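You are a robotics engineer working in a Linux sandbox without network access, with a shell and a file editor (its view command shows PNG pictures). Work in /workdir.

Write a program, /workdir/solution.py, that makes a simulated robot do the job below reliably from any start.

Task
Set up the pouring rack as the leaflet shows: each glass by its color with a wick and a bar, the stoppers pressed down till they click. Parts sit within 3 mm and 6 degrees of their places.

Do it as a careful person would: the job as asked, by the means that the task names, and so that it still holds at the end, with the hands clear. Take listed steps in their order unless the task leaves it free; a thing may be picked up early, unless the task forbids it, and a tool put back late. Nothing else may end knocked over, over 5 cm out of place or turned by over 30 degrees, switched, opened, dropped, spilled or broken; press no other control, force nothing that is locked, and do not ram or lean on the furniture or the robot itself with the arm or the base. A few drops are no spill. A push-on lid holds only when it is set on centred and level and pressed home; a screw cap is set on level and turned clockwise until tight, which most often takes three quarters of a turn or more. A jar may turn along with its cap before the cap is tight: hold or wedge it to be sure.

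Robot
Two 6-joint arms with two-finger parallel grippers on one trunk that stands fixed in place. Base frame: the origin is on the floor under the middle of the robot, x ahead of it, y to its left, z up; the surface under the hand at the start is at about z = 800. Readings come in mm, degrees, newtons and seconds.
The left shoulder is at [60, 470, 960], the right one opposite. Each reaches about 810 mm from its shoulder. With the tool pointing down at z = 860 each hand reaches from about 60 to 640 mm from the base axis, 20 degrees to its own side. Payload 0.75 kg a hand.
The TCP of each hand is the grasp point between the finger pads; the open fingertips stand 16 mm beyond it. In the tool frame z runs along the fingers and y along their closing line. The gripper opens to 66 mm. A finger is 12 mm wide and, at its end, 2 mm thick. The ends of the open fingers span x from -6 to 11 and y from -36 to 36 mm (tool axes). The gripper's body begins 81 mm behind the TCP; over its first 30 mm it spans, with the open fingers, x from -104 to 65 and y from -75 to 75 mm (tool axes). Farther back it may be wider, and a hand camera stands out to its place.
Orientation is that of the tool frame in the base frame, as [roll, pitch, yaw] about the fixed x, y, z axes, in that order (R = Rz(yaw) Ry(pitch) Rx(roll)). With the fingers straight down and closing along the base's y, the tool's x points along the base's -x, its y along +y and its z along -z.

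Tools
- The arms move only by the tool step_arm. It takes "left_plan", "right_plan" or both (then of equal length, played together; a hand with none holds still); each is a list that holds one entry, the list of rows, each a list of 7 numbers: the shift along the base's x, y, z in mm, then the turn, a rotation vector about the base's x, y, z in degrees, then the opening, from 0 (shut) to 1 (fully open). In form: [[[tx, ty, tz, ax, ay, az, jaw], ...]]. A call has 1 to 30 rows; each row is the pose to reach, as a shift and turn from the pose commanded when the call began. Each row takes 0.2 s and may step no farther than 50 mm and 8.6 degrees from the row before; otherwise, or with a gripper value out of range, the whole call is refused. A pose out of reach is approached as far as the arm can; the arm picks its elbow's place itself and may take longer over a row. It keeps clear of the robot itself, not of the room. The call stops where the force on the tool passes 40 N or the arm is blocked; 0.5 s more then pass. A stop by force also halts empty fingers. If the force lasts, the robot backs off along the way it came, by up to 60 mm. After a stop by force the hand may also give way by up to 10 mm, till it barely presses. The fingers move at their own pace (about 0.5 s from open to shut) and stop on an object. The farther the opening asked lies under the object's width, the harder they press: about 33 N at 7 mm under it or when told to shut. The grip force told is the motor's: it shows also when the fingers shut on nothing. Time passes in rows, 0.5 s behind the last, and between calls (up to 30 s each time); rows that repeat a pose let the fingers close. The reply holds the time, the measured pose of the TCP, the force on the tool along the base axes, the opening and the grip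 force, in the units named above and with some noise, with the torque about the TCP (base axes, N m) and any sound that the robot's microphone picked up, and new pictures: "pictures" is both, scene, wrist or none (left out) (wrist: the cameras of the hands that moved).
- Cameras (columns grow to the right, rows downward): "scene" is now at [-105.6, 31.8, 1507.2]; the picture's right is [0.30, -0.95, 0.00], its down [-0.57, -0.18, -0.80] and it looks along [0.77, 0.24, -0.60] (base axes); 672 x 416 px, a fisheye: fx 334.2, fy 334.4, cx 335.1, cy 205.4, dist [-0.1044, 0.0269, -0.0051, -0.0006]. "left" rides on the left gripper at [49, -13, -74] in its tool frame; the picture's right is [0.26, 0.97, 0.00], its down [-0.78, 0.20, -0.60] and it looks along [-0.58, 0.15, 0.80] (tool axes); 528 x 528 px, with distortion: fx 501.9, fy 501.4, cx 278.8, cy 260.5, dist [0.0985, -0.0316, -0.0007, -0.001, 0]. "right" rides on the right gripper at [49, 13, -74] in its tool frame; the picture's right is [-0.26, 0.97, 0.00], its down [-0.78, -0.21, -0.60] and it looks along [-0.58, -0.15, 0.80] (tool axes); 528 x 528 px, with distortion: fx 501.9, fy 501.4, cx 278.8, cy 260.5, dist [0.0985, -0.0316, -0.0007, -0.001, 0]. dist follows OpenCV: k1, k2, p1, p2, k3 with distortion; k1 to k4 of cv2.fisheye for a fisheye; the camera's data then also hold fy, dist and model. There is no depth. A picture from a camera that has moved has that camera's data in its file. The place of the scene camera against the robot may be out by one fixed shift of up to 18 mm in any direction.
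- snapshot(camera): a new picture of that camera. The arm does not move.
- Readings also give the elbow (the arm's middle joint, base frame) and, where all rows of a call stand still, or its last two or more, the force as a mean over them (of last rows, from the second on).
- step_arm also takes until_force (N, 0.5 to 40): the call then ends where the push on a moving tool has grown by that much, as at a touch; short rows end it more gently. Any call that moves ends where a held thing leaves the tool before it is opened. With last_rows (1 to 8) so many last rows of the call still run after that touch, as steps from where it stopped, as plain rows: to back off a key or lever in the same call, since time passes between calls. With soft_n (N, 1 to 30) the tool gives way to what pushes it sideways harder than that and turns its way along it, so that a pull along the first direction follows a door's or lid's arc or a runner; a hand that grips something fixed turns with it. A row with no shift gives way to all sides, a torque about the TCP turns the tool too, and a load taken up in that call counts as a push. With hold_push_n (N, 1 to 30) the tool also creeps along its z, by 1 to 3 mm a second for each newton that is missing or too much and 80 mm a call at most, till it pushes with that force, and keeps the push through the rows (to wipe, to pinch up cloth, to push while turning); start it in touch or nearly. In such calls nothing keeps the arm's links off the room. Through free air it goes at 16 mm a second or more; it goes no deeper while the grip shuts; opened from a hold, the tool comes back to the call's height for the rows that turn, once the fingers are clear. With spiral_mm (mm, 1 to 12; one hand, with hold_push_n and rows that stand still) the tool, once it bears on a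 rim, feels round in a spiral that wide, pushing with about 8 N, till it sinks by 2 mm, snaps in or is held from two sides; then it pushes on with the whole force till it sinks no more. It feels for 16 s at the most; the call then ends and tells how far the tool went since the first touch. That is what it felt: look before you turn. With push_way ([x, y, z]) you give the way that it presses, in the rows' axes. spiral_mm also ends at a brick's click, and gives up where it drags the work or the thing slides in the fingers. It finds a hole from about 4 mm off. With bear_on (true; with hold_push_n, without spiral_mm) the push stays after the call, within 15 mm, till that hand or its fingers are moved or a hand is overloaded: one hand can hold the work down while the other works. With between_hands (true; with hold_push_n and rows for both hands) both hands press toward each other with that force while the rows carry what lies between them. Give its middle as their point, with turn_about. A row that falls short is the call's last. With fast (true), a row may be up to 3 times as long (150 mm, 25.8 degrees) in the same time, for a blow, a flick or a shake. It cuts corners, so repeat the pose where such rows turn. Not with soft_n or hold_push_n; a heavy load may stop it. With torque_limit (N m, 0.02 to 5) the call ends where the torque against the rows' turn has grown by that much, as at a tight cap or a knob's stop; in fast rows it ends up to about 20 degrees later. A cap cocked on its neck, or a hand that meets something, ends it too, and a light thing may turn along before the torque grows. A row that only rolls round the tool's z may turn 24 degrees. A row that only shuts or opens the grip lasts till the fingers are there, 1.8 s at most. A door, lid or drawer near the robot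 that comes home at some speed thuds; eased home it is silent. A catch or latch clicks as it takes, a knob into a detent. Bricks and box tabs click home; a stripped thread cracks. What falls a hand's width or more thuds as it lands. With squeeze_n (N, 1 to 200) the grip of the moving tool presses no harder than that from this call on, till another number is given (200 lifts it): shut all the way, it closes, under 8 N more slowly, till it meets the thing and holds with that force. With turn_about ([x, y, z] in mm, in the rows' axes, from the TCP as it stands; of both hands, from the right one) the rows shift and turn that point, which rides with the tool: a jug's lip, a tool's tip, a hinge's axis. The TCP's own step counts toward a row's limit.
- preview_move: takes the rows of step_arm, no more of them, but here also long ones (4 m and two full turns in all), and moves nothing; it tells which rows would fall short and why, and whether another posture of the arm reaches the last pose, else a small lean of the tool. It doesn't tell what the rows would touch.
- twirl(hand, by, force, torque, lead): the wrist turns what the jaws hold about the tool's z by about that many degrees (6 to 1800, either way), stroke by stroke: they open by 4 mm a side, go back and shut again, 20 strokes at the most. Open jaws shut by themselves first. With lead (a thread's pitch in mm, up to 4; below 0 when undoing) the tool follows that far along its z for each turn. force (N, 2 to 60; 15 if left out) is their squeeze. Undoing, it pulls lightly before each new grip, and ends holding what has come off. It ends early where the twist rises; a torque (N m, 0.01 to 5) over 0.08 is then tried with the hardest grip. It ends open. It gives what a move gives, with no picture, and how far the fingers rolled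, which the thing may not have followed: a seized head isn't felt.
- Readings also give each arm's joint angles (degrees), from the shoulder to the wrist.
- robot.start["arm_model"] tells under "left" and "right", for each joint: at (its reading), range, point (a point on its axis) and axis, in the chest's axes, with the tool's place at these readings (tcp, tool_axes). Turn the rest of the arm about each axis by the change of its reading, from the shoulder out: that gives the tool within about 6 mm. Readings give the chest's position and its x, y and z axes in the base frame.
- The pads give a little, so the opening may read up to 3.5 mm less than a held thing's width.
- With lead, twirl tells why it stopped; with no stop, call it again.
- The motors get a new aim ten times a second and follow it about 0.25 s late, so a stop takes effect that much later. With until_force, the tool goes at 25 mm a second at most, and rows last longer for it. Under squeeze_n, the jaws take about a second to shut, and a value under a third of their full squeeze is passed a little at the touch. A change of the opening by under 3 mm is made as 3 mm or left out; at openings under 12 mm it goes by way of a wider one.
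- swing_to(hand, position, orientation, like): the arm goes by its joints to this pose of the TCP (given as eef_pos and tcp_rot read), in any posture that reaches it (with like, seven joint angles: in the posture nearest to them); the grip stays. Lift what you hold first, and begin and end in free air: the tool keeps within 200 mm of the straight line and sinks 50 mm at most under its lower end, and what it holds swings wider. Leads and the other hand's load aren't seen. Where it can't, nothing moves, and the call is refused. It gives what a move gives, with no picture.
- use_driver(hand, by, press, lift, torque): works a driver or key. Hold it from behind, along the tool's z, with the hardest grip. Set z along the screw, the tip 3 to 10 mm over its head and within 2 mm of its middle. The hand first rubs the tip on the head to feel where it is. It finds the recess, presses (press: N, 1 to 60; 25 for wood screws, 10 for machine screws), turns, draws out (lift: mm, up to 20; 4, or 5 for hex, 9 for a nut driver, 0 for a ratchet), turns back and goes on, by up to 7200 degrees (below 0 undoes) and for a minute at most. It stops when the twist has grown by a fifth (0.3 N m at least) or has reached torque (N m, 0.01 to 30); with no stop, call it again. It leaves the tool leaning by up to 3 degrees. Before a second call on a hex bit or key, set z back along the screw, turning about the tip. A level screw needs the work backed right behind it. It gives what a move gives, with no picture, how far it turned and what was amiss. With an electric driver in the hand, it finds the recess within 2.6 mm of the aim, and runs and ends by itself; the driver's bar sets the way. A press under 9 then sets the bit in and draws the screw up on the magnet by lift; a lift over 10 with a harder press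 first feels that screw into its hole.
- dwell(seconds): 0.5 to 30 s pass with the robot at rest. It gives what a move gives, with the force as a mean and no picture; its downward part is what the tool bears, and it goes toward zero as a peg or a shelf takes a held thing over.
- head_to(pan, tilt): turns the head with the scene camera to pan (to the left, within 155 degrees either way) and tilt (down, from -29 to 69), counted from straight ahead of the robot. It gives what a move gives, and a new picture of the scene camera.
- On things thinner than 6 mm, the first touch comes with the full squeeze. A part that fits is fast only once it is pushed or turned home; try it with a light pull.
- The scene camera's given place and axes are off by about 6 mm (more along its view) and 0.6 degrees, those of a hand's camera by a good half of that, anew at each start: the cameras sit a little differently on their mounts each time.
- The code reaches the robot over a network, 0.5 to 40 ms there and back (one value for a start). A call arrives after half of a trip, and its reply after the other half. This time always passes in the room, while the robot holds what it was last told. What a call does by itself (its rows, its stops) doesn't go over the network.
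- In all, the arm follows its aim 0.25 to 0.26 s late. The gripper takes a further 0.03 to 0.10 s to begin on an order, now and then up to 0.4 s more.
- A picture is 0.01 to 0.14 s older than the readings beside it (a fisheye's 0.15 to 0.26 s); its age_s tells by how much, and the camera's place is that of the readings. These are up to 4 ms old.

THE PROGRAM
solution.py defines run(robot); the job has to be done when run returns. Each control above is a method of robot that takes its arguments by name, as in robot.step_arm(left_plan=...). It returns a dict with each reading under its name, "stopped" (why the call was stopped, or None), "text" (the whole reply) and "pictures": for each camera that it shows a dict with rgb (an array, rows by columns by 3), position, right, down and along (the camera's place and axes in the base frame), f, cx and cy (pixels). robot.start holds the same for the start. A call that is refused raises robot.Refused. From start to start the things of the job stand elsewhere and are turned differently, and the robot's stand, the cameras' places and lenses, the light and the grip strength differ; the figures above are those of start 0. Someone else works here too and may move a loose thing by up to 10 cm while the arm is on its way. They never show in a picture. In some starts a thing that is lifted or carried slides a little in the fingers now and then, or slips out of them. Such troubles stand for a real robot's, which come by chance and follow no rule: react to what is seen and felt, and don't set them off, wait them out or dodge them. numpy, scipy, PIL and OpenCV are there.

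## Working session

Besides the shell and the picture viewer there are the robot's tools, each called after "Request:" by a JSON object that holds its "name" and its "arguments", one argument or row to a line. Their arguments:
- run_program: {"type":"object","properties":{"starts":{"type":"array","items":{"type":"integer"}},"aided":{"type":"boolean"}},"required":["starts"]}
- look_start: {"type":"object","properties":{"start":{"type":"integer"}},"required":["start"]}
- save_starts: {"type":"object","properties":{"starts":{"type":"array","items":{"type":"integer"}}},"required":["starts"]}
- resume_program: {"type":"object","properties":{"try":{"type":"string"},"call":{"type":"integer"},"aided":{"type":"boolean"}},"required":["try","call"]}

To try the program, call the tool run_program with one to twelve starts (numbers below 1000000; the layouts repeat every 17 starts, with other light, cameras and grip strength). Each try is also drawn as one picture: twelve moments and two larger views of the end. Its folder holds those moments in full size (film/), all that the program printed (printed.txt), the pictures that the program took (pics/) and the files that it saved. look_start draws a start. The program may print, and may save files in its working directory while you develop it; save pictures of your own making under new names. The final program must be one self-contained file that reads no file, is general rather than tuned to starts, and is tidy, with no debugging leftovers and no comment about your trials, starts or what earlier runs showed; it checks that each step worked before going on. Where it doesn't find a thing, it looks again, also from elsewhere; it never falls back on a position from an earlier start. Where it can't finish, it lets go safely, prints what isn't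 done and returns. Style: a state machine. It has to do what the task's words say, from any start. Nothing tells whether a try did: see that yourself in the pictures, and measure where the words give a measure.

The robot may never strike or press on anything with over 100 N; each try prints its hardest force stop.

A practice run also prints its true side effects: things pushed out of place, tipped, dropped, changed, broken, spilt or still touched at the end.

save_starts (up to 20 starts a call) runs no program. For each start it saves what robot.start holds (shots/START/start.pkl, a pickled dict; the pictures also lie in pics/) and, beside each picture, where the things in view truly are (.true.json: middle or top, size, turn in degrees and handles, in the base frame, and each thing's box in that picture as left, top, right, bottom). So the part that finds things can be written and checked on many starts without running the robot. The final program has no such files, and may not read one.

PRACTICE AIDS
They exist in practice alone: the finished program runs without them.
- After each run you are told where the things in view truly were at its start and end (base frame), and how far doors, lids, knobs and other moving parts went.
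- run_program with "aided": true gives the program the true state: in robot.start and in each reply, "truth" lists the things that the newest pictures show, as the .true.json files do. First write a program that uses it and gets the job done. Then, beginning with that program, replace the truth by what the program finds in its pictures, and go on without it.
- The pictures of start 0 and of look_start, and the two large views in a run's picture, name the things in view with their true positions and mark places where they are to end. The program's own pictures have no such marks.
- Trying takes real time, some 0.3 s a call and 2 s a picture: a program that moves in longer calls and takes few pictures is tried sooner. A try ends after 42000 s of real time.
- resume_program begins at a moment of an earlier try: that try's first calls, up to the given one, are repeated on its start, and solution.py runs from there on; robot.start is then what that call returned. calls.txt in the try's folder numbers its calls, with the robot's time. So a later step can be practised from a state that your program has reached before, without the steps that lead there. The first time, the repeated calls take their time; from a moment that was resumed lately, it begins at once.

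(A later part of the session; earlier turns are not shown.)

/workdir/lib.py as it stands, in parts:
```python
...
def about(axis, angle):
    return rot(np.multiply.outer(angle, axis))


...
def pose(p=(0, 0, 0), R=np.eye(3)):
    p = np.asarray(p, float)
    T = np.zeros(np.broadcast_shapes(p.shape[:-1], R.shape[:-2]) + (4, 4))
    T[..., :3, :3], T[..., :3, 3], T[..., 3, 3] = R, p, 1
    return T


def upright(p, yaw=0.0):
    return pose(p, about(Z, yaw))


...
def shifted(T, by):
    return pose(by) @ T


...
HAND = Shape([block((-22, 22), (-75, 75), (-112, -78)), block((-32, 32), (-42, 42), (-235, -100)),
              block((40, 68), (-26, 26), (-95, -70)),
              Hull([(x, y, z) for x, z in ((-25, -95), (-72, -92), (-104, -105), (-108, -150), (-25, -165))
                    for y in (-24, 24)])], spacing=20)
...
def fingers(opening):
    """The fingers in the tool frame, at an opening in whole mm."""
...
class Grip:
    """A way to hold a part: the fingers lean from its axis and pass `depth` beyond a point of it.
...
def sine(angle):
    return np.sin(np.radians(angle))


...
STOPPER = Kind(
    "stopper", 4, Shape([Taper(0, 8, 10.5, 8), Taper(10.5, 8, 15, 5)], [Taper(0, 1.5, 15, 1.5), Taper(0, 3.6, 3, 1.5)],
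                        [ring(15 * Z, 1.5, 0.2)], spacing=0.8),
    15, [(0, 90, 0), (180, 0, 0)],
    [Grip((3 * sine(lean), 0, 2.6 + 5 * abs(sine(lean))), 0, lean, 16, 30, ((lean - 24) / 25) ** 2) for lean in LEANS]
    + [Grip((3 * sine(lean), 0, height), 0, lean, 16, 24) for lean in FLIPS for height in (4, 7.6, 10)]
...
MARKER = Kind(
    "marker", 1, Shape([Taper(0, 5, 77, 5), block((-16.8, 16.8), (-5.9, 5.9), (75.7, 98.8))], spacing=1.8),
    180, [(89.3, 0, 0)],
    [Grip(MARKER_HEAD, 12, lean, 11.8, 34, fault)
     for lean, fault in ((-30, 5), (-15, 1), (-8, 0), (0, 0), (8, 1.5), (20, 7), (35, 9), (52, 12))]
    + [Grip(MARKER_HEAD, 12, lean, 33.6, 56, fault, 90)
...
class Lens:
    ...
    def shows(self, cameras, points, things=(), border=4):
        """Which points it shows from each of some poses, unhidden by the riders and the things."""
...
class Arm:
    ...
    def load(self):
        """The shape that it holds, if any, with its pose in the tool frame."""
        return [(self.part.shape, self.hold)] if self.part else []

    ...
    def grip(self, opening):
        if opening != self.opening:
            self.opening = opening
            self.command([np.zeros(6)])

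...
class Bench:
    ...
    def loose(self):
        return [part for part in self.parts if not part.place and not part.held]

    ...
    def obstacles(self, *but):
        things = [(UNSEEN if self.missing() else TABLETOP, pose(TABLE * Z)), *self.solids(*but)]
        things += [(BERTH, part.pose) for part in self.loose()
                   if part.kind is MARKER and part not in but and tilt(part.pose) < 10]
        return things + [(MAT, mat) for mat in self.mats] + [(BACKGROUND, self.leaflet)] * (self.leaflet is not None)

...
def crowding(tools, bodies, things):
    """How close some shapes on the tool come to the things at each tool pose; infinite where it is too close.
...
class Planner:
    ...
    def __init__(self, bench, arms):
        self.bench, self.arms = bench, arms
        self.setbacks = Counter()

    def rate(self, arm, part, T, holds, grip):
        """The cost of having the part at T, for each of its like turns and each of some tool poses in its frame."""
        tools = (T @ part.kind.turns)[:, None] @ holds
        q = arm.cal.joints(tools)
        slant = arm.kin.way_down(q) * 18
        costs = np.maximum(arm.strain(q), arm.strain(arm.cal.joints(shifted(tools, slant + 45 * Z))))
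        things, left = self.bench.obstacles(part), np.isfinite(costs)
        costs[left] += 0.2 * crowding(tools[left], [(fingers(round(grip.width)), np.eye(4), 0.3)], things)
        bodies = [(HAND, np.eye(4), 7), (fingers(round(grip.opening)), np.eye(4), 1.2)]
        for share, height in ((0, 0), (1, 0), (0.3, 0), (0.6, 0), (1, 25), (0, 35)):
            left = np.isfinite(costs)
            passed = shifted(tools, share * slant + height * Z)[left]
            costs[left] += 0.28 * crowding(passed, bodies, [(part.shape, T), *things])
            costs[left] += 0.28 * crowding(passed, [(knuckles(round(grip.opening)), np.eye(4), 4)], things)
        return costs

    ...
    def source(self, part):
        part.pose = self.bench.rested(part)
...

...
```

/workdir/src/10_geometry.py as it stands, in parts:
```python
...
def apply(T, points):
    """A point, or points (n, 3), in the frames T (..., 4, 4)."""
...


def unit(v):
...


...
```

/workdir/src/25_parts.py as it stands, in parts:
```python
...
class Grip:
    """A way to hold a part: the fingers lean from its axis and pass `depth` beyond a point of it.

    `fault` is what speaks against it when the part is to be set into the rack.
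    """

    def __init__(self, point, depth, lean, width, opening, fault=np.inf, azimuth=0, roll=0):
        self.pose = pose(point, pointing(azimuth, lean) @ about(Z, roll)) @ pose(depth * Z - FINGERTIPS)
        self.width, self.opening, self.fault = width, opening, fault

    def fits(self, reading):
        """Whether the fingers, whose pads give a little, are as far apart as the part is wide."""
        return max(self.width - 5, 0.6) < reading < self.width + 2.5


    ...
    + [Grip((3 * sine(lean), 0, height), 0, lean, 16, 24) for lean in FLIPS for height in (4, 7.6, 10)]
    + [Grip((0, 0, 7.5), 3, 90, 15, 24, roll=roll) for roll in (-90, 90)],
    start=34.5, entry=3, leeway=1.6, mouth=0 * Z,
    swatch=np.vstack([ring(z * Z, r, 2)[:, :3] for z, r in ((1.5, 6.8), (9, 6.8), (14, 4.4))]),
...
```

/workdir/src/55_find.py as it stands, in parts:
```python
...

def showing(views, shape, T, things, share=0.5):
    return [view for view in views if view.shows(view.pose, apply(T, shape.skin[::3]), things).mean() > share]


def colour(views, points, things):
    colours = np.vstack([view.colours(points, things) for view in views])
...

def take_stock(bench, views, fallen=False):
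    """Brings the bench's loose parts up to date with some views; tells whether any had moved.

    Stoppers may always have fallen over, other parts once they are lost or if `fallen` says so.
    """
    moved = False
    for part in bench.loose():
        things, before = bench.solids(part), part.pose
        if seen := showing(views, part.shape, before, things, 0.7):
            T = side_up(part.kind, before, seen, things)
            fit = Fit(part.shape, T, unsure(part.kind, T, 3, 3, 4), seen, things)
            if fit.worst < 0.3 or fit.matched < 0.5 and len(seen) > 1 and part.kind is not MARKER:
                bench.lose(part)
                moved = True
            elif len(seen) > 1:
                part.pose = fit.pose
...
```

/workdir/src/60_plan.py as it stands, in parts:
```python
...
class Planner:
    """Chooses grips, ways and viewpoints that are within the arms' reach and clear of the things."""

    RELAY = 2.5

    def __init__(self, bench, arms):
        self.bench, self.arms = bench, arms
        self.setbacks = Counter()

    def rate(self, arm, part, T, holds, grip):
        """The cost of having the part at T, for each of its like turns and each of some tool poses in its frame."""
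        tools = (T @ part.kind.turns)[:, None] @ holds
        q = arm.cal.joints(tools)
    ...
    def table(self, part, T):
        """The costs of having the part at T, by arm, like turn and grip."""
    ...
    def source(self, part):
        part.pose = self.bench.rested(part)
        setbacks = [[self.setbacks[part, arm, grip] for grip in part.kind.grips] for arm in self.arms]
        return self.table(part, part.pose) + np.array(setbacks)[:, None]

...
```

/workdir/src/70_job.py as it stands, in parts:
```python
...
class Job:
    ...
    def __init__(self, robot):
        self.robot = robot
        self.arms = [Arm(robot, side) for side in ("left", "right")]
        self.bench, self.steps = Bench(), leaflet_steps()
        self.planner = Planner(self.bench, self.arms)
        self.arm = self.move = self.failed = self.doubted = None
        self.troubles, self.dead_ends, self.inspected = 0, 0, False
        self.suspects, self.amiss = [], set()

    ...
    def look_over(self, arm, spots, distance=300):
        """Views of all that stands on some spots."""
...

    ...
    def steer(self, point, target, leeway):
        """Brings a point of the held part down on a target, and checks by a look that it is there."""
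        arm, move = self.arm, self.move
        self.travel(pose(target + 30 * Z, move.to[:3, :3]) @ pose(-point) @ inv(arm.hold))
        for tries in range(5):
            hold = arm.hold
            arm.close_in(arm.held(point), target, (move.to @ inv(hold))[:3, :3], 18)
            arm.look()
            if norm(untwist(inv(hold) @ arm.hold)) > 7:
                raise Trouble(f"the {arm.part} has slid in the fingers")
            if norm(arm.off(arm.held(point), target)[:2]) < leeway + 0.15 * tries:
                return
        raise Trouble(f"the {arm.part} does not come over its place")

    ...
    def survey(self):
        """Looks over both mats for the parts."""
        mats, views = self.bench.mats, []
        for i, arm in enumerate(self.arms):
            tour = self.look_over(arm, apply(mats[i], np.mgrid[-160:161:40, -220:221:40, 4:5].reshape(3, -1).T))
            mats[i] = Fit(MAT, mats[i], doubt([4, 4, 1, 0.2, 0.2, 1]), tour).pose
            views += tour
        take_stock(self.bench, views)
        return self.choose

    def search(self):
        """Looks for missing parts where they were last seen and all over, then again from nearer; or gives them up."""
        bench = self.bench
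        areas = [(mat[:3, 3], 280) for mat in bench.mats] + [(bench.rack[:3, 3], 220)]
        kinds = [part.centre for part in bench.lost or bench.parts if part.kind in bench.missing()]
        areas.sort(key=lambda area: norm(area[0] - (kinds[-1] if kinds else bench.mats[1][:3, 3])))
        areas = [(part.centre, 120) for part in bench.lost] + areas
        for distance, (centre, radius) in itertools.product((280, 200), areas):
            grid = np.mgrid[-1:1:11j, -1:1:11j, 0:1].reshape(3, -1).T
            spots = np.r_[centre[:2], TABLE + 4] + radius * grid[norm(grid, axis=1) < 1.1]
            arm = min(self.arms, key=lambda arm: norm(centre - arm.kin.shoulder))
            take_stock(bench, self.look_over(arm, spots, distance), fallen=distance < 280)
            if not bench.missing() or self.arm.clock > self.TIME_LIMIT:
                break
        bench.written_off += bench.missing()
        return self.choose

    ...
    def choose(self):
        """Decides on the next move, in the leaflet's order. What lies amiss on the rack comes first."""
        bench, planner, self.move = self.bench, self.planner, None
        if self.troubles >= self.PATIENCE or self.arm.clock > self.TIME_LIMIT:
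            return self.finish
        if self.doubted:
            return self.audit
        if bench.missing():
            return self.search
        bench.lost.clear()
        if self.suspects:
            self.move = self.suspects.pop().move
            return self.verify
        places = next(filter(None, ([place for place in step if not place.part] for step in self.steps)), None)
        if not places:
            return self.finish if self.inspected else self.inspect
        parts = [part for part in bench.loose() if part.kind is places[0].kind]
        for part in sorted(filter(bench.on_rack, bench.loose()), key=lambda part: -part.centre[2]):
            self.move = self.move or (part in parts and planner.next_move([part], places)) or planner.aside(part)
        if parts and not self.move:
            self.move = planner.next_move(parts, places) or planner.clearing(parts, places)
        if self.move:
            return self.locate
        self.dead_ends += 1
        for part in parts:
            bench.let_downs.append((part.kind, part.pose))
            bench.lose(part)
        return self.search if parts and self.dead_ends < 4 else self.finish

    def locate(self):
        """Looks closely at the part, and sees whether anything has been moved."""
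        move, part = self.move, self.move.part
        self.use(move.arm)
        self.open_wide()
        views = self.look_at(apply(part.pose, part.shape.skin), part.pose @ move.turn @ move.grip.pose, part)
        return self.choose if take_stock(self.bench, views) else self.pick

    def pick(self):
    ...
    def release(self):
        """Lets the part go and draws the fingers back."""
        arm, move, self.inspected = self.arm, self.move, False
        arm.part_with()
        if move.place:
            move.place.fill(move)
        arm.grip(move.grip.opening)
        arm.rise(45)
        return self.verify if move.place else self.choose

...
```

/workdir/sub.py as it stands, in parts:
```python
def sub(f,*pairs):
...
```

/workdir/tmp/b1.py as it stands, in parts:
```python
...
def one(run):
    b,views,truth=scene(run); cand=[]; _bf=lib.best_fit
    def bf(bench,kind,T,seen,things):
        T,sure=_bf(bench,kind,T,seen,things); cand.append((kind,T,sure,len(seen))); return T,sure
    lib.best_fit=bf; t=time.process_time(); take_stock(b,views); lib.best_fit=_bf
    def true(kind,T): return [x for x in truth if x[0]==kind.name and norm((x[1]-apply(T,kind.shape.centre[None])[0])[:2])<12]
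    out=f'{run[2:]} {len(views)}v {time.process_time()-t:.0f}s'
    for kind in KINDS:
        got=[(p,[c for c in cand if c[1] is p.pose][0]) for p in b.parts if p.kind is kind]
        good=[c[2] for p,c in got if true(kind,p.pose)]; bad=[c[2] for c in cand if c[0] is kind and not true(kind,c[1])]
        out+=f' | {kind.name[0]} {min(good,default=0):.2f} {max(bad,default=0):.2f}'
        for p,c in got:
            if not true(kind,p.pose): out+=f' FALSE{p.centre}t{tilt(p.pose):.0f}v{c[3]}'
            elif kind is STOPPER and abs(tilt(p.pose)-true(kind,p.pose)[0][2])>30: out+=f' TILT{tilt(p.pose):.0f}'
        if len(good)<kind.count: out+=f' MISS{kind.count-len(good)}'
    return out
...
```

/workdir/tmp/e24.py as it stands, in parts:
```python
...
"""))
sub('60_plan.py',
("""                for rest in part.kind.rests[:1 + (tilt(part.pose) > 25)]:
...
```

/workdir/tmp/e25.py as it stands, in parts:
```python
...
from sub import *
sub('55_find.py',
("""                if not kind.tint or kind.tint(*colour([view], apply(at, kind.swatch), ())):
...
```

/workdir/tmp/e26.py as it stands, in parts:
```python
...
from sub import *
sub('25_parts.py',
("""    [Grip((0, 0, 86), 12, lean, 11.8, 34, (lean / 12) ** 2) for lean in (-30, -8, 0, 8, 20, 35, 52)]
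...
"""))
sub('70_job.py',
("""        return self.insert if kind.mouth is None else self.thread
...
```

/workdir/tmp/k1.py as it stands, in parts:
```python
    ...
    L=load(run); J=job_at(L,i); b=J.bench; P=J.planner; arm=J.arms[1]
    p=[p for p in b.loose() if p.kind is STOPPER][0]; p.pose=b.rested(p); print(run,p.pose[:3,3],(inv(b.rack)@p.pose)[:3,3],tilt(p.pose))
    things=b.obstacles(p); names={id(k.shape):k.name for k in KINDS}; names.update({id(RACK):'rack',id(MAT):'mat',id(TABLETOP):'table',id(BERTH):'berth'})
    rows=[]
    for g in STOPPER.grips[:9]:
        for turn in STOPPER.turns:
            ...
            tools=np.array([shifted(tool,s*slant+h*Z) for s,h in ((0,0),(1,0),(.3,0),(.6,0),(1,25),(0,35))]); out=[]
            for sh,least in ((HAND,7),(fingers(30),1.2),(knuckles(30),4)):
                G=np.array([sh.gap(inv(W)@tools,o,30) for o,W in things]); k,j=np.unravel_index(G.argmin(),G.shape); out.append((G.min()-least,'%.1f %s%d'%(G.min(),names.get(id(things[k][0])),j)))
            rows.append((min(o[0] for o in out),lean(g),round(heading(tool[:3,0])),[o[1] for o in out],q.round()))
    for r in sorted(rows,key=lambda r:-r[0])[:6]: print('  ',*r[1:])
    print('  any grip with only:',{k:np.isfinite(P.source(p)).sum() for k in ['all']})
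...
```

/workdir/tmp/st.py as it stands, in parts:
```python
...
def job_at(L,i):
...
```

View /workdir/tmp/a.png

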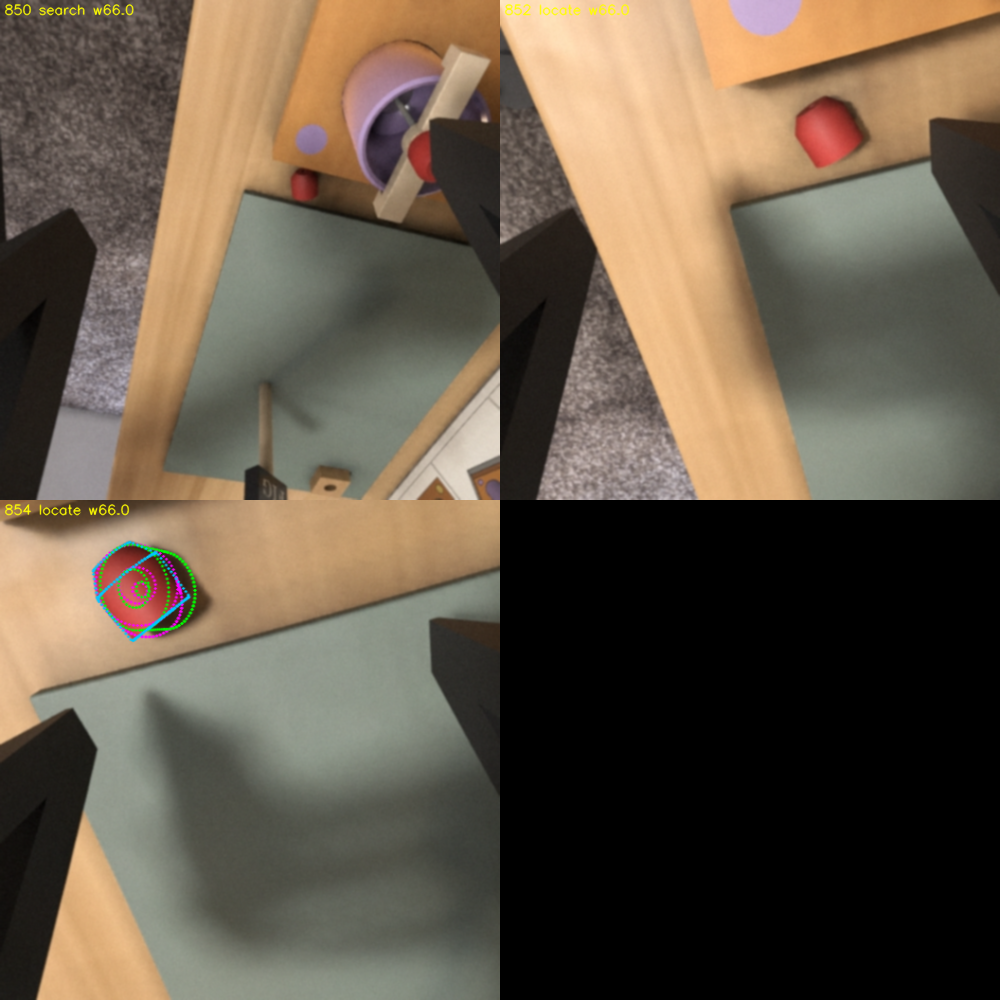

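```bash
cd /workdir/tmp; export OMP_NUM_THREADS=1 OPENBLAS_NUM_THREADS=1; sed -i 's/STOPPER.grips\[:9\]/STOPPER.grips/; s/fingers(30),1.2),(knuckles(30)/fingers(round(g.opening)),1.2),(knuckles(round(g.opening))/; s/rows.append((min(o\[0\] for o in out),lean(g),/rows.append((min(o[0] for o in out),STOPPER.grips.index(g),lean(g),tool[:3,2].round(1),/; s/\[:6\]: print/[:9]: print/; s/tilt(p.pose))$/tilt(p.pose),heading(p.pose[:3,2]).round())/' k1.py; python3 k1.py; grep -h "locate.*stopper.*tilt [5-9][0-9]\|locate.*stopper.*tilt 1[0-9][0-9]" ../runs/02[6-9]*/trace.txt ../runs/03[67]*/trace.txt -H | cut -c9-160
```

```text
037_start72 [ 382.88 -246.69  807.4 ] [ -66.81 -120.64    7.4 ] 88.19589158588958 110.0
   15 90 [ 0.2  0.1 -1. ] 110 ['15.8 glass0', '0.8 table0', '2.9 bar0'] [ 35.  12. 127.  -2.  26. 115.]
   11 -135 [-0.3  0.7 -0.7] -70 ['4.6 berth0', '-0.0 mat0', '14.9 mat0'] [  11.   27.  118.   61.   60. -135.]
   21 45 [ 0.2  0.1 -1. ] -160 ['20.9 bar0', '-1.5 rack0', '3.5 glass3'] [ 36.  13. 126.  -2.  27.  26.]
   22 45 [ 0.2  0.1 -1. ] 20 ['13.6 bar0', '-1.5 rack0', '6.1 glass3'] [  37.   12.  127.   -3.   26. -153.]
   11 -135 [-0.4  0.6 -0.7] -85 ['6.2 mat0', '-1.6 table0', '10.2 mat0'] [  12.   32.  108.   52.   71. -117.]
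   10 -135 [-0.4  0.6 -0.7] -85 ['6.2 mat0', '-1.6 table0', '10.2 mat0'] [  11.   32.  108.   52.   71. -117.]
   9 -135 [-0.4  0.6 -0.7] -85 ['6.0 mat0', '-1.7 table0', '10.0 mat0'] [  11.   32.  108.   52.   71. -118.]
   21 45 [ 0.7  0.3 -0.7] -162 ['19.9 table0', '-1.8 mat0', '16.4 mat0'] [  44.   12.  146. -136.   26.  165.]
   12 -90 [ 0.2  0.1 -1. ] -70 ['20.7 bar0', '0.8 table0', '0.3 bar2'] [ 36.  12. 127.  -2.  27. -64.]
  any grip with only: {'all': np.int64(0)}
  without ['stopper'] 0 inf
  without ['stopper', 'bar'] 0 inf
  without ['stopper', 'bar', 'wick'] 0 inf
  without ['glass', 'bar', 'stopper', 'marker', 'wick'] 0 inf
037_start75 [ 368.02 -263.28  807.4 ] [ -73.15 -125.97    7.4 ] 88.33375511605185 103.0
   16 90 [ 0.2  0.1 -1. ] 103 ['15.9 glass0', '1.0 table0', '5.8 bar3'] [ 40.  13. 125. -15.  30. 123.]
   17 90 [ 0.2  0.1 -1. ] 103 ['15.9 glass0', '1.0 table0', '3.5 bar2'] [ 41.  13. 125. -15.  30. 123.]
   12 -90 [-0.  0. -1.] -77 ['12.5 bar0', '0.7 mat0', '3.9 bar1'] [ 37.  19. 113.  -1.  49. -72.]
   15 90 [ 0.2  0.1 -1. ] 103 ['15.8 glass0', '0.3 mat0', '8.0 bar2'] [ 40.  13. 125. -15.  30. 122.]
   13 -90 [ 0.2  0.1 -1. ] -77 ['21.4 bar0', '1.0 table0', '3.0 bar3'] [ 41.  14. 125. -15.  30. -56.]
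   12 -90 [ 0.2  0.1 -1. ] -77 ['21.3 bar0', '-0.3 mat0', '6.3 bar3'] [ 40.  13. 125. -15.  30. -57.]
   16 90 [-0.  0. -1.] 103 ['5.3 bar0', '3.7 bar1', '3.5 bar1'] [ 36.  19. 113.  -1.  49. 108.]
   15 90 [-0.  0. -1.] 103 ['5.3 bar0', '1.0 mat0', '6.5 bar0'] [ 36.  19. 114.  -1.  49. 107.]
   11 -135 [-0.2  0.7 -0.7] -77 ['9.6 mat0', '-0.7 mat0', '14.5 mat0'] [  14.   25.  122.   59.   57. -142.]
  any grip with only: {'all': np.int64(0)}
  without ['stopper'] 0 inf
  without ['stopper', 'bar'] 0 inf
  without ['stopper', 'bar', 'wick'] 0 inf
  without ['glass', 'bar', 'stopper', 'marker', 'wick'] 0 inf
029_start49/trace.txt:locate@744 pink stopper right w16 lean 42 from [ 329. -343.  808.] tilt 85.0 to stopper of the pink seat
029_start54/trace.txt:locate@813 pink stopper right w16 lean -90 from [ 306. -436.  810.] tilt 115.0 to [ 395. -265.  816.]
029_start54/trace.txt:locate@831 pink stopper right w16 lean 42 from [ 306. -435.  812.] tilt 96.0 to stopper of the pink seat
029_start54/trace.txt:locate@848 pink stopper right w16 lean 42 from [ 306. -435.  811.] tilt 95.0 to stopper of the pink seat
029_start54/trace.txt:locate@867 pink stopper right w16 lean 52 from [ 306. -435.  811.] tilt 98.0 to stopper of the pink seat
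029_start54/trace.txt:locate@873 pink stopper right w16 lean -90 from [ 307. -436.  810.] tilt 90.0 to [ 395. -265.  816.]
029_start54/trace.txt:locate@891 pink stopper right w16 lean 52 from [ 307. -435.  812.] tilt 99.0 to stopper of the pink seat
029_start54/trace.txt:locate@910 pink stopper right w16 lean 42 from [ 306. -435.  811.] tilt 94.0 to stopper of the pink seat
029_start54/trace.txt:locate@916 pink stopper right w16 lean 52 from [ 306. -438.  811.] tilt 88.0 to stopper of the pink seat
029_start54/trace.txt:locate@935 pink stopper right w16 lean 42 from [ 307. -435.  812.] tilt 95.0 to stopper of the pink seat
029_start54/trace.txt:locate@952 pink stopper right w16 lean 42 from [ 306. -435.  812.] tilt 96.0 to stopper of the pink seat
029_start54/trace.txt:locate@971 pink stopper right w16 lean 42 from [ 307. -435.  811.] tilt 93.0 to stopper of the pink seat
029_start54/trace.txt:locate@990 pink stopper right w16 lean 42 from [ 306. -435.  811.] tilt 96.0 to stopper of the pink seat
029_start54/trace.txt:locate@1009 pink stopper right w16 lean 42 from [ 307. -435.  812.] tilt 96.0 to stopper of the pink seat
029_start54/trace.txt:locate@1028 pink stopper right w16 lean 42 from [ 306. -435.  811.] tilt 95.0 to stopper of the pink seat
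029_start54/trace.txt:locate@1047 pink stopper right w16 lean 42 from [ 307. -435.  812.] tilt 95.0 to stopper of the pink seat
029_start54/trace.txt:locate@1066 pink stopper right w16 lean 42 from [ 306. -435.  812.] tilt 96.0 to stopper of the pink seat
029_start54/trace.txt:locate@1085 pink stopper right w16 lean 42 from [ 306. -435.  812.] tilt 96.0 to stopper of the pink seat
029_start54/trace.txt:locate@1104 pink stopper right w16 lean 42 from [ 306. -435.  811.] tilt 96.0 to stopper of the pink seat
029_start54/trace.txt:locate@1123 pink stopper right w16 lean 52 from [ 306. -435.  811.] tilt 97.0 to stopper of the pink seat
029_start54/trace.txt:locate@1142 pink stopper right w16 lean 42 from [ 306. -435.  811.] tilt 96.0 to stopper of the pink seat
029_start54/trace.txt:locate@1177 pink stopper right w16 lean 52 from [ 307. -435.  811.] tilt 97.0 to stopper of the pink seat
029_start54/trace.txt:locate@1194 pink stopper right w16 lean 42 from [ 306. -435.  812.] tilt 96.0 to stopper of the pink seat
029_start54/trace.txt:locate@1200 pink stopper right w16 lean -90 from [ 306. -438.  811.] tilt 87.0 to [ 395. -265.  816.]
029_start54/trace.txt:locate@1218 pink stopper right w16 lean 42 from [ 306. -435.  811.] tilt 95.0 to stopper of the pink seat
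029_start54/trace.txt:locate@1237 pink stopper right w16 lean 42 from [ 307. -435.  811.] tilt 96.0 to stopper of the pink seat
029_start54/trace.txt:locate@1256 pink stopper right w16 lean 42 from [ 307. -435.  812.] tilt 96.0 to stopper of the pink seat
029_start54/trace.txt:locate@1275 pink stopper right w16 lean 42 from [ 306. -435.  811.] tilt 90.0 to stopper of the pink seat
029_start54/trace.txt:locate@1294 pink stopper right w16 lean 42 from [ 306. -435.  811.] tilt 94.0 to stopper of the pink seat
029_start54/trace.txt:locate@1313 pink stopper right w16 lean 42 from [ 306. -435.  811.] tilt 94.0 to stopper of the pink seat
029_start54/trace.txt:locate@1332 pink stopper right w16 lean 42 from [ 307. -435.  812.] tilt 95.0 to stopper of the pink seat
029_start54/trace.txt:locate@1351 pink stopper right w16 lean 52 from [ 307. -435.  812.] tilt 97.0 to stopper of the pink seat
029_start54/trace.txt:locate@1370 pink stopper right w16 lean 42 from [ 306. -435.  812.] tilt 95.0 to stopper of the pink seat
029_start54/trace.txt:locate@1389 pink stopper right w16 lean 52 from [ 307. -435.  812.] tilt 97.0 to stopper of the pink seat
029_start54/trace.txt:locate@1395 pink stopper right w16 lean 42 from [ 307. -436.  810.] tilt 88.0 to stopper of the pink seat
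029_start54/trace.txt:locate@1455 pink stopper right w16 lean 42 from [ 306. -435.  812.] tilt 95.0 to stopper of the pink seat
029_start54/trace.txt:locate@1472 pink stopper right w16 lean 52 from [ 307. -435.  811.] tilt 98.0 to stopper of the pink seat
029_start54/trace.txt:locate@1491 pink stopper right w16 lean 42 from [ 306. -435.  811.] tilt 95.0 to stopper of the pink seat
029_start54/trace.txt:locate@1510 pink stopper right w16 lean 42 from [ 307. -435.  811.] tilt 95.0 to stopper of the pink seat
029_start54/trace.txt:locate@1529 pink stopper right w16 lean 42 from [ 307. -435.  811.] tilt 93.0 to stopper of the pink seat
029_start54/trace.txt:locate@1548 pink stopper right w16 lean 42 from [ 306. -435.  811.] tilt 94.0 to stopper of the pink seat
029_start54/trace.txt:locate@1567 pink stopper right w16 lean 42 from [ 306. -435.  811.] tilt 94.0 to stopper of the pink seat
029_start55/trace.txt:locate@875 pink stopper right w16 lean -90 from [ 364. -228.  808.] tilt 88.0 to [ 445. -285.  816.]
029_start55/trace.txt:locate@899 pink stopper right w16 lean 42 from [ 450. -289.  816.] tilt 90.0 to stopper of the pink seat
029_start57/trace.txt:locate@796 teal stopper right w16 lean 42 from [ 302. -244.  808.] tilt 93.0 to stopper of the teal seat
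029_start58/trace.txt:locate@839 teal stopper right w16 lean -90 from [ 366. -239.  808.] tilt 86.0 to [ 445. -355.  816.]
029_start58/trace.txt:locate@865 teal stopper right w16 lean 42 from [ 450. -360.  816.] tilt 90.0 to stopper of the teal seat
029_start61/trace.txt:locate@662 pink stopper right w16 lean 90 from [ 310. -394.  807.] tilt 91.0 to [ 425. -315.  816.]
029_start61/trace.txt:locate@688 pink stopper right w16 lean 42 from [ 429. -319.  817.] tilt 90.0 to stopper of the pink seat
029_start61/trace.txt:locate@706 pink stopper right w16 lean 42 from [ 429. -319.  816.] tilt 90.0 to stopper of the pink seat
029_start61/trace.txt:locate@725 pink stopper right w16 lean 42 from [ 429. -319.  816.] tilt 90.0 to stopper of the pink seat
029_start61/trace.txt:locate@744 pink stopper right w16 lean 42 from [ 429. -320.  816.] tilt 90.0 to stopper of the pink seat
029_start61/trace.txt:locate@763 pink stopper right w16 lean 42 from [ 429. -319.  816.] tilt 90.0 to stopper of the pink seat
029_start61/trace.txt:locate@782 pink stopper right w16 lean 42 from [ 429. -319.  816.] tilt 90.0 to stopper of the pink seat
029_start61/trace.txt:locate@801 pink stopper right w16 lean 42 from [ 429. -320.  816.] tilt 90.0 to stopper of the pink seat
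029_start61/trace.txt:locate@820 pink stopper right w16 lean 42 from [ 429. -320.  816.] tilt 90.0 to stopper of the pink seat
029_start61/trace.txt:locate@871 teal stopper right w16 lean 42 from [ 308. -276.  808.] tilt 89.0 to stopper of the teal seat
037_start74/trace.txt:locate@898 teal stopper right w16 lean 42 from [ 296. -256.  808.] tilt 88.0 to stopper of the teal seat
037_start78/trace.txt:locate@692 pink stopper right w16 lean 90 from [ 330. -384.  808.] tilt 89.0 to [ 455. -305.  816.]
037_start78/trace.txt:locate@718 pink stopper right w16 lean 42 from [ 459. -310.  816.] tilt 90.0 to stopper of the pink seat
037_start78/trace.txt:locate@736 pink stopper right w16 lean 42 from [ 458. -310.  815.] tilt 89.0 to stopper of the pink seat
037_start78/trace.txt:locate@755 pink stopper right w16 lean 42 from [ 459. -310.  815.] tilt 89.0 to stopper of the pink seat
037_start78/trace.txt:locate@774 pink stopper right w16 lean 42 from [ 459. -311.  815.] tilt 89.0 to stopper of the pink seat
037_start78/trace.txt:locate@793 pink stopper right w16 lean 42 from [ 459. -311.  816.] tilt 89.0 to stopper of the pink seat
037_start78/trace.txt:locate@812 pink stopper right w16 lean 42 from [ 459. -311.  815.] tilt 90.0 to stopper of the pink seat
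037_start78/trace.txt:locate@863 teal stopper right w16 lean 42 from [ 327. -267.  808.] tilt 87.0 to stopper of the teal seat
```

```bash
cd /workdir/tmp; export OMP_NUM_THREADS=1 OPENBLAS_NUM_THREADS=1; awk '/locate@692/,/locate@755/' ../runs/037_start78/trace.txt | cut -c1-140 | uniq | head -60; python3 v.py 037_start78 719-727,812-822 3 440
```

```text
locate@692 pink stopper right w16 lean 90 from [ 330. -384.  808.] tilt 89.0 to [ 455. -305.  816.]
     fit stopper 2 0.69/0.55 [1.9 0.3 -0.4 0.1 -0.8 -1.6]
pick@697
     fit stopper 1 0.71/0.71 [-0.3 0.2 0.1 0.0 -0.3 -0.3]
   close_in off [-1.2 -0.2 -1.0] rot [0.4 -0.1 -0.7] F 1.78 q [ 18.   4. 137.  -1.  39.  14.]
   hold@707 [1.3 -0.1 0.7 0.0 -0.1 -0.1] w 11.5 
carry@707
insert@707
   close_in off [-0.2 0.0 -0.7] rot [-0.1 -0.2 0.2] F 1.64 q [  23.   23.  104.   -2.   53. -110.]
   hold@714 [1.4 -0.1 0.7 0.0 -0.1 -0.1] w 11.5 
   lower off [1.1 0.3 -0.3] dF -0.4
seat@716
release@716
choose@718
locate@718 pink stopper right w16 lean 42 from [ 459. -310.  816.] tilt 90.0 to stopper of the pink seat
     fit stopper 2 0.40/0.40 [1.4 -1.2 -1.3 10.2 0.6 -0.0]
     fit stopper 1 0.76/0.76 [1.0 2.9 -0.4 0.2 0.9 -0.6]
     fit stopper 2 0.81/0.78 [0.4 -0.4 -0.8 -0.3 -0.0 -0.4]
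     fit marker 1 0.83/0.83 [2.0 1.5 0.8 1.6 0.5 2.0]
     fit stopper 2 0.52/0.50 [1.2 -1.2 -0.7 15.1 3.5 0.0]
     fit stopper 2 0.39/0.37 [0.5 -0.4 -0.7 9.8 0.2 -0.0]
     fit stopper 2 0.42/0.39 [0.5 -1.4 7.2 0.0 1.7 -6.3]
     fit stopper 2 0.44/0.42 [2.2 0.2 6.6 1.9 -1.9 -5.0]
     fit stopper 2 0.50/0.46 [-0.1 2.5 6.7 -6.2 -0.2 -16.8]
     fit stopper 2 0.49/0.41 [-2.1 1.4 6.8 -3.3 -3.8 2.5]
     fit stopper 2 0.50/0.45 [-0.1 0.3 6.8 0.0 1.3 20.5]
     fit stopper 2 0.52/0.46 [0.6 -0.4 6.9 -2.3 2.2 -15.7]
     fit stopper 2 0.35/0.35 [0.4 3.1 4.8 1.0 -0.1 -0.0]
     fit stopper 2 0.36/0.33 [-0.2 -0.9 5.9 -1.4 -1.0 -5.3]
     fit stopper 2 0.51/0.46 [-0.1 -0.4 1.7 -7.8 -4.7 6.6]
     fit stopper 2 0.54/0.49 [0.0 -0.4 0.5 -1.3 -1.3 0.0]
     fit stopper 2 0.41/0.40 [0.3 -1.8 0.5 -0.1 -0.0 -5.9]
     fit stopper 2 0.43/0.42 [2.0 -0.5 0.0 0.8 -0.8 -3.0]
     fit stopper 2 0.42/0.39 [0.7 -0.0 0.1 -2.8 -0.0 16.8]
     fit stopper 2 0.47/0.44 [-1.3 0.5 0.5 -1.8 -2.0 -6.3]
     fit stopper 2 0.47/0.42 [0.2 -1.4 0.4 0.1 2.7 16.2]
     fit stopper 2 0.46/0.42 [0.9 -0.1 0.1 -3.9 3.5 -20.0]
     fit stopper 2 0.31/0.24 [1.5 -0.7 -1.0 0.9 -0.2 -7.6]
     fit stopper 2 0.44/0.40 [1.2 -2.0 0.8 -0.6 -0.5 -13.7]
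     fit stopper 2 0.50/0.46 [1.1 -1.3 0.6 -6.3 -1.3 1.2]
     fit stopper 2 0.50/0.47 [1.4 -0.4 0.4 -3.3 5.7 -5.0]
     fit stopper 2 0.24/0.20 [0.4 1.8 -1.3 6.2 3.3 -0.0]
     fit stopper 2 0.25/0.18 [1.8 5.9 0.3 -2.9 1.4 0.0]
     fit stopper 2 0.30/0.25 [-4.3 5.1 -0.5 0.0 4.5 8.5]
     fit stopper 2 0.30/0.27 [1.1 -6.8 7.5 0.6 -0.5 2.3]
     fit stopper 2 0.29/0.27 [-1.5 8.6 -2.2 -1.8 0.0 7.6]
     fit stopper 2 0.23/0.18 [-1.1 8.8 -2.7 0.1 0.1 -1.0]
     fit stopper 2 0.27/0.22 [-4.3 9.4 -0.8 0.0 -4.4 17.2]
     fit stopper 2 0.38/0.38 [-5.7 8.3 0.6 2.3 -2.3 -2.4]
     fit stopper 2 0.27/0.22 [1.2 5.6 2.5 -1.9 0.0 -7.0]
     fit stopper 2 0.38/0.34 [-0.9 8.1 0.7 2.7 3.5 -4.8]
     fit stopper 2 0.33/0.27 [-1.7 9.3 -2.3 -2.9 2.7 3.7]
     fit stopper 2 0.34/0.29 [-3.0 9.0 1.7 -0.5 0.3 -0.0]
     fit stopper 2 0.32/0.27 [1.4 4.1 -2.7 0.1 1.4 -32.6]
     fit stopper 2 0.34/0.29 [-0.5 4.6 1.3 0.0 0.1 14.0]
     fit stopper 2 0.45/0.41 [0.1 4.7 0.6 -0.6 -0.1 14.0]
     fit stopper 2 0.44/0.43 [-1.1 6.6 -2.7 0.8 0.7 2.4]
     fit stopper 2 0.32/0.27 [-0.4 5.0 -2.7 -0.0 2.5 12.8]
     fit stopper 2 0.41/0.40 [-0.1 0.3 0.1 2.6 -2.6 -3.9]
     fit stopper 2 0.34/0.29 [0.2 0.9 0.2 1.6 0.1 7.7]
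```

View /workdir/tmp/a.png

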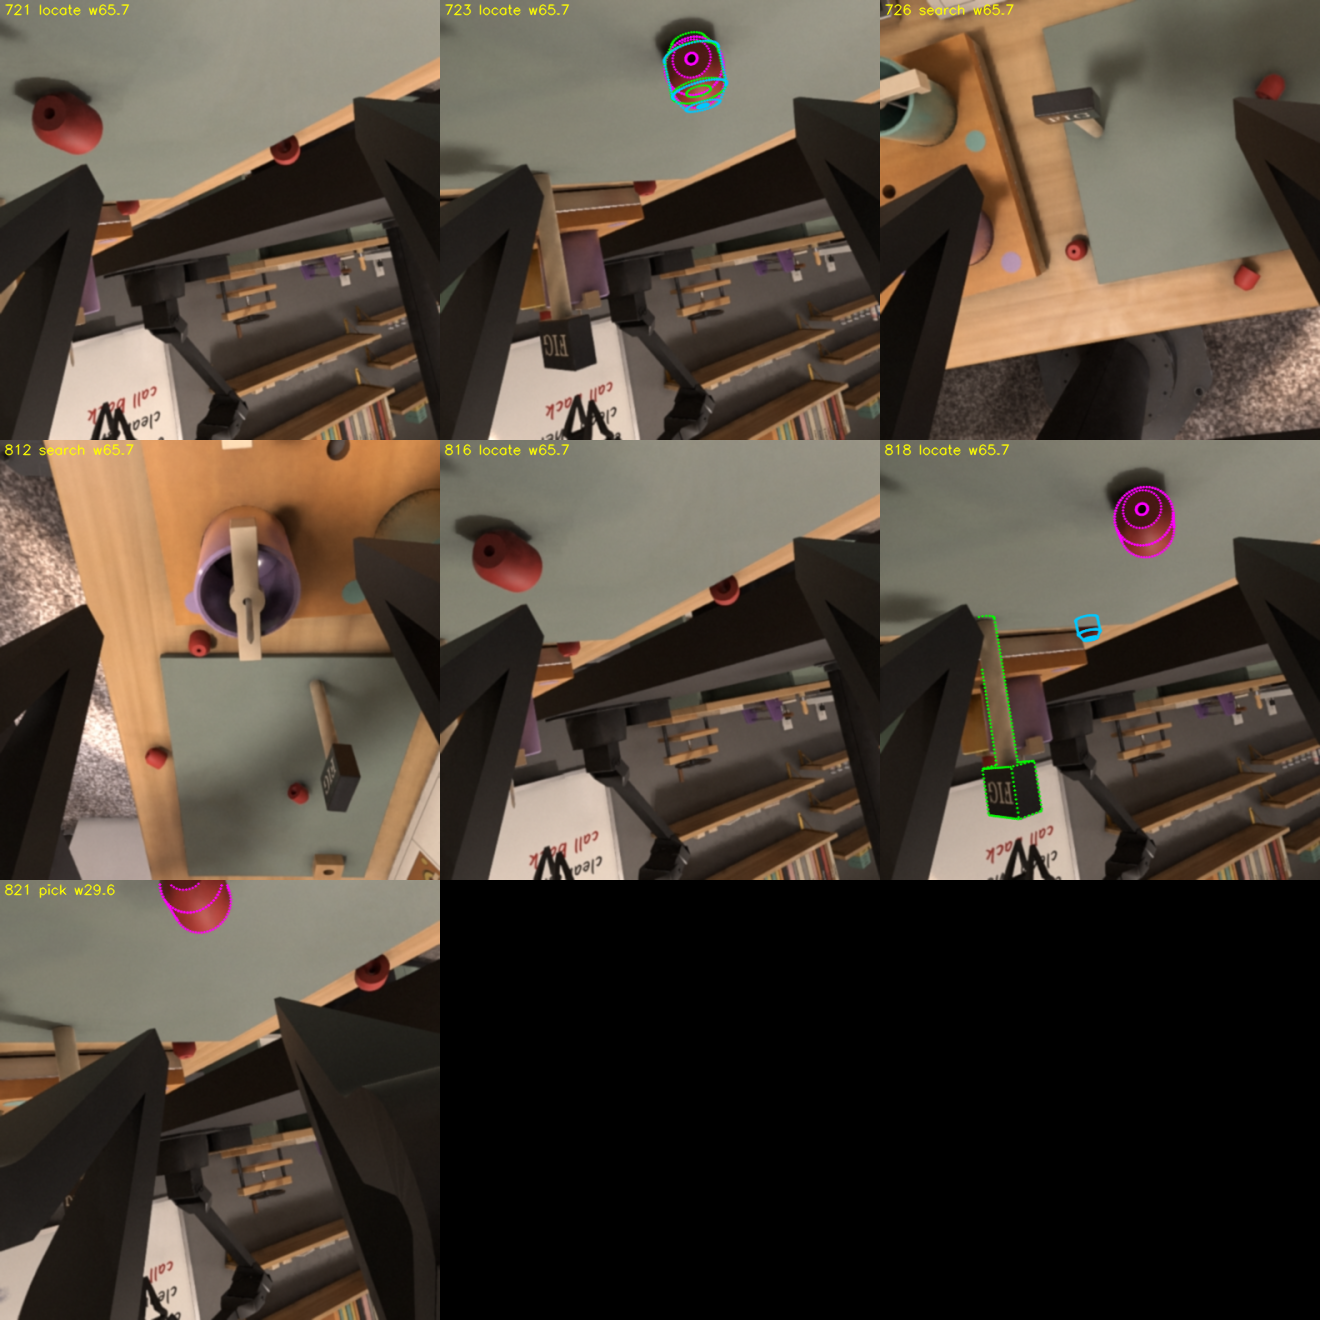

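```bash
cd /workdir; export OMP_NUM_THREADS=1 OPENBLAS_NUM_THREADS=1; cp -r src tmp/src_037; python3 - <<'E'
from sub import *
sub('60_plan.py',("""        self.setbacks = Counter()
""","""        self.setbacks, self.daring = Counter(), 0
"""),
('''        """The cost of having the part at T, for each of its like turns and each of some tool poses in its frame."""
''','''        """The cost of having the part at T, for each of its like turns and each of some tool poses in its frame.

        With `daring` the hand may come nearer to other things.
        """
'''),
("""        things, left = self.bench.obstacles(part), np.isfinite(costs)
        costs[left] += 0.2 * crowding(tools[left], [(fingers(round(grip.width)), np.eye(4), 0.3)], things)
        bodies = [(HAND, np.eye(4), 7), (fingers(round(grip.opening)), np.eye(4), 1.2)]
""","""        things, left, care = self.bench.obstacles(part), np.isfinite(costs), 1 - self.daring / 3
        costs[left] += 0.2 * crowding(tools[left], [(fingers(round(grip.width)), np.eye(4), 0.3 * care)], things)
        bodies = [(HAND, np.eye(4), 4 + 3 * care), (fingers(round(grip.opening)), np.eye(4), 1.2 * care)]
"""),
("np.eye(4), 4)], things)","np.eye(4), 4 * care)], things)"))
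E
python3 build.py rec.py dev.py; cd tmp; cat > k2.py <<'E'
from st import *
import lib
rng=np.random.default_rng(1); base=list(STOPPER.grips)
extra=[Grip((3*sine(l),0,5.5),-1.5,l,16,21) for l in (-110,-90,-70,70,90,110)]
extra2=[Grip((0,0,7.5),1,90,15,20,roll=r) for r in (-90,90)]
extra3=[Grip((3*sine(l),0,4.6+5*abs(sine(l))),0,l,16,22) for l in (-30,0,24,42)]
STOPPER.grips=base+extra+extra2+extra3; n0=len(base)
for run,i in (('037_start72',836),('037_start75',1015)):
    L=load(run); J=job_at(L,i); b=J.bench; P=J.planner; P.arms=J.arms[1:]
    p=[p for p in b.loose() if p.kind is STOPPER][0]; T0=p.pose
    b.parts=[x for x in b.parts if x.kind is not MARKER or x.place]; b.written_off[MARKER]=1
    for label in ('near','lying','upright'):
        res=[]
        for k in range(14):
            if label=='near': T=shifted(T0@pose(R=about(X,0)),[*rng.normal(0,1,2),0]); T[:3,:3]=about(Z,rng.normal(0,4))@T[:3,:3]
            else: T=upright([b.rack[0,3]+rng.uniform(-90,60),b.rack[1,3]-95-rng.uniform(12,24),800],rng.uniform(0,360))@STOPPER.rests[label=='lying']
            row=[]
            for P.daring in (0,1,2,3):
                p.pose=T; s=np.isfinite(P.source(p)).any((0,1)); row.append([s[:n0].any(),s[:n0+6].any(),s[:n0+8].any(),s.any()])
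                if all(row[-1]): row+=[row[-1]]*(3-P.daring); break
            res.append(row)
        print(run,label,np.sum(res,0).tolist(),flush=True)
E
time python3 k2.py
```

```text
037_start72 near [[0, 12, 13, 13], [3, 14, 14, 14], [11, 14, 14, 14], [14, 14, 14, 14]]
037_start72 lying [[7, 11, 11, 11], [11, 12, 12, 12], [12, 13, 14, 14], [12, 13, 14, 14]]
037_start72 upright [[14, 14, 14, 14], [14, 14, 14, 14], [14, 14, 14, 14], [14, 14, 14, 14]]
037_start75 near [[4, 10, 10, 10], [14, 14, 14, 14], [14, 14, 14, 14], [14, 14, 14, 14]]
037_start75 lying [[9, 14, 14, 14], [12, 14, 14, 14], [13, 14, 14, 14], [14, 14, 14, 14]]
037_start75 upright [[14, 14, 14, 14], [14, 14, 14, 14], [14, 14, 14, 14], [14, 14, 14, 14]]
real	0m30.092s
user	0m29.935s
sys	0m0.144s
```

```bash
cd /workdir; export OMP_NUM_THREADS=1 OPENBLAS_NUM_THREADS=1; python3 - <<'E'
from sub import *
sub('25_parts.py',("""    `fault` is what speaks against it when the part is to be set into the rack.
""","""    `fault` is what speaks against it when the part is to be set into the rack, `risk` what does so anywhere.
"""),
("fault=np.inf, azimuth=0, roll=0):","fault=np.inf, azimuth=0, roll=0, risk=0):"),
("self.width, self.opening, self.fault = width, opening, fault","self.width, self.opening, self.fault, self.risk = width, opening, fault, risk"),
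("""    + [Grip((0, 0, 7.5), 3, 90, 15, 24, roll=roll) for roll in (-90, 90)],
""","""    + [Grip((3 * sine(lean), 0, 5.5), -1, lean, 16, 21, risk=3) for lean in (-110, -90, -70, 70, 90, 110)]
    + [Grip((0, 0, 7.5), depth, 90, 15, opening, roll=roll, risk=risk)
       for depth, opening, risk in ((3, 24, 0), (1, 20, 3)) for roll in (-90, 90)],
"""))
sub('60_plan.py',("""        setbacks = [[self.setbacks[part, arm, grip] for grip in part.kind.grips] for arm in self.arms]
        return self.table(part, part.pose) + np.array(setbacks)[:, None]""","""        risks = [[grip.risk + self.setbacks[part, arm, grip] for grip in part.kind.grips] for arm in self.arms]
        return self.table(part, part.pose) + np.array(risks)[:, None]"""),
("""        With `daring` the hand may come nearer to other things.""","""        The more `daring` it is, the nearer the hand may come to other things."""),
("1 - self.daring / 3","1 - self.daring / self.MOST_DARING"),
("    RELAY = 2.5\n","    RELAY, MOST_DARING = 2.5, 3\n"))
sub('55_find.py',("""def showing(views, shape, T, things, share=0.5):
    return [view for view in views if view.shows(view.pose, apply(T, shape.skin[::3]), things).mean() > share]
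""",'''def showing(views, shape, T, things, share=0.5):
    """The views that show such a share of a shape, and not from so low that a mat's edge may hide it."""
    return [view for view in views if unit(view.pose[:3, 3] - T[:3, 3])[2] > 0.3
            and view.shows(view.pose, apply(T, shape.skin[::3]), things).mean() > share]
'''),
("""def take_stock(bench, views, fallen=False):
    \"\"\"Brings the bench's loose parts up to date with some views; tells whether any had moved.
""","""def take_stock(bench, views, parts, fallen=False):
    \"\"\"Brings some loose parts up to date with the views, and looks for missing ones; tells whether any had moved.
"""),
("""    for part in bench.loose():
        things, before""","""    for part in parts:
        things, before"""))
sub('70_job.py',("take_stock(self.bench, views)\n        return self.choose","take_stock(self.bench, views, self.bench.loose())\n        return self.choose"),
("take_stock(bench, self.look_over(arm, spots, distance), fallen=distance < 280)","take_stock(bench, self.look_over(arm, spots, distance), bench.loose(), fallen=distance < 280)"),
('''        """Looks closely at the part, and sees whether anything has been moved."""''','''        """Looks closely at the part, and sees whether anything has been moved; if that goes on, at the part alone."""'''),
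("""        return self.choose if take_stock(self.bench, views) else self.pick
""","""        moved = take_stock(self.bench, views, self.bench.loose() if self.surprises < 3 else [part])
        self.surprises = self.surprises + 1 if moved else 0
        return self.choose if moved else self.pick
"""),
("self.troubles, self.dead_ends, self.inspected = 0, 0, False","self.troubles, self.dead_ends, self.surprises, self.inspected = 0, 0, 0, False"),
("""            return self.locate
        self.dead_ends += 1
""","""            return self.locate
        if parts and planner.daring < planner.MOST_DARING:
            planner.daring += 1
            return self.choose
        self.dead_ends += 1
"""),
("""        arm, move, self.inspected = self.arm, self.move, False
""","""        arm, move = self.arm, self.move
        self.inspected, self.planner.daring = False, 0
"""))
E
python3 build.py rec.py dev.py; cd tmp; sed -i 's/take_stock(b,views)/take_stock(b,views,b.loose())/' b1.py; sed -i 's/^STOPPER.grips=base+extra.*/n0=len(base)/' k2.py; python3 k2.py; cat > k3.py <<'E'
"""elevation of the locate/pick views on their target"""
from st import *
import glob,re
E=[]
for d in sorted(glob.glob('../runs/037*')+glob.glob('../runs/032*')+glob.glob('../runs/035*')):
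    L=load(d.split('/')[-1])
    for l in open(d+'/trace.txt'):
        m=re.match(r'locate@(\d+) (.*) from \[(.*?)\]',l)
        if m:
            i=int(m[1])+1; c=np.array(m[3].split(),float)
            while i<len(L) and L[i][3] in('locate','pick'):
                if 'cam' in L[i][2] and not L[i][2].get('held'): E.append((round(unit(L[i][2]['cam'][:3,3]-c)[2],2),d[-11:],i,L[i][3],m[2]))
                i+=1
print(len(E),*sorted(E)[:14],sep='\n')
E
python3 k3.py
```

```text
037_start72 near [[12, 12, 12, 12], [13, 13, 13, 13], [14, 14, 14, 14], [14, 14, 14, 14]]
037_start72 lying [[11, 11, 11, 11], [13, 13, 13, 13], [14, 14, 14, 14], [14, 14, 14, 14]]
037_start72 upright [[14, 14, 14, 14], [14, 14, 14, 14], [14, 14, 14, 14], [14, 14, 14, 14]]
037_start75 near [[7, 7, 7, 7], [14, 14, 14, 14], [14, 14, 14, 14], [14, 14, 14, 14]]
037_start75 lying [[13, 13, 13, 13], [14, 14, 14, 14], [14, 14, 14, 14], [14, 14, 14, 14]]
037_start75 upright [[14, 14, 14, 14], [14, 14, 14, 14], [14, 14, 14, 14], [14, 14, 14, 14]]
1233
(np.float64(0.33), '032_start63', 921, 'locate', 'teal stopper right w16 lean 42')
(np.float64(0.33), '032_start64', 950, 'locate', 'yellow stopper right w16 lean 42')
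(np.float64(0.35), '032_start55', 1074, 'locate', 'yellow stopper right w16 lean 42')
(np.float64(0.35), '032_start64', 952, 'locate', 'yellow stopper right w16 lean 42')
(np.float64(0.36), '032_start63', 923, 'locate', 'teal stopper right w16 lean 42')
(np.float64(0.36), '035_start55', 1105, 'locate', 'purple stopper right w16 lean -135')
(np.float64(0.36), '035_start55', 1132, 'locate', 'purple stopper right w16 lean 42')
(np.float64(0.36), '037_start75', 414, 'locate', 'teal glass left w50 lean -135')
(np.float64(0.36), '037_start78', 721, 'locate', 'pink stopper right w16 lean 42')
(np.float64(0.37), '035_start55', 883, 'locate', 'teal bar right w11 lean 140')
(np.float64(0.37), '037_start78', 759, 'locate', 'pink stopper right w16 lean 42')
(np.float64(0.37), '037_start78', 797, 'locate', 'pink stopper right w16 lean 42')
(np.float64(0.38), '037_start78', 740, 'locate', 'pink stopper right w16 lean 42')
(np.float64(0.38), '037_start78', 778, 'locate', 'pink stopper right w16 lean 42')
```

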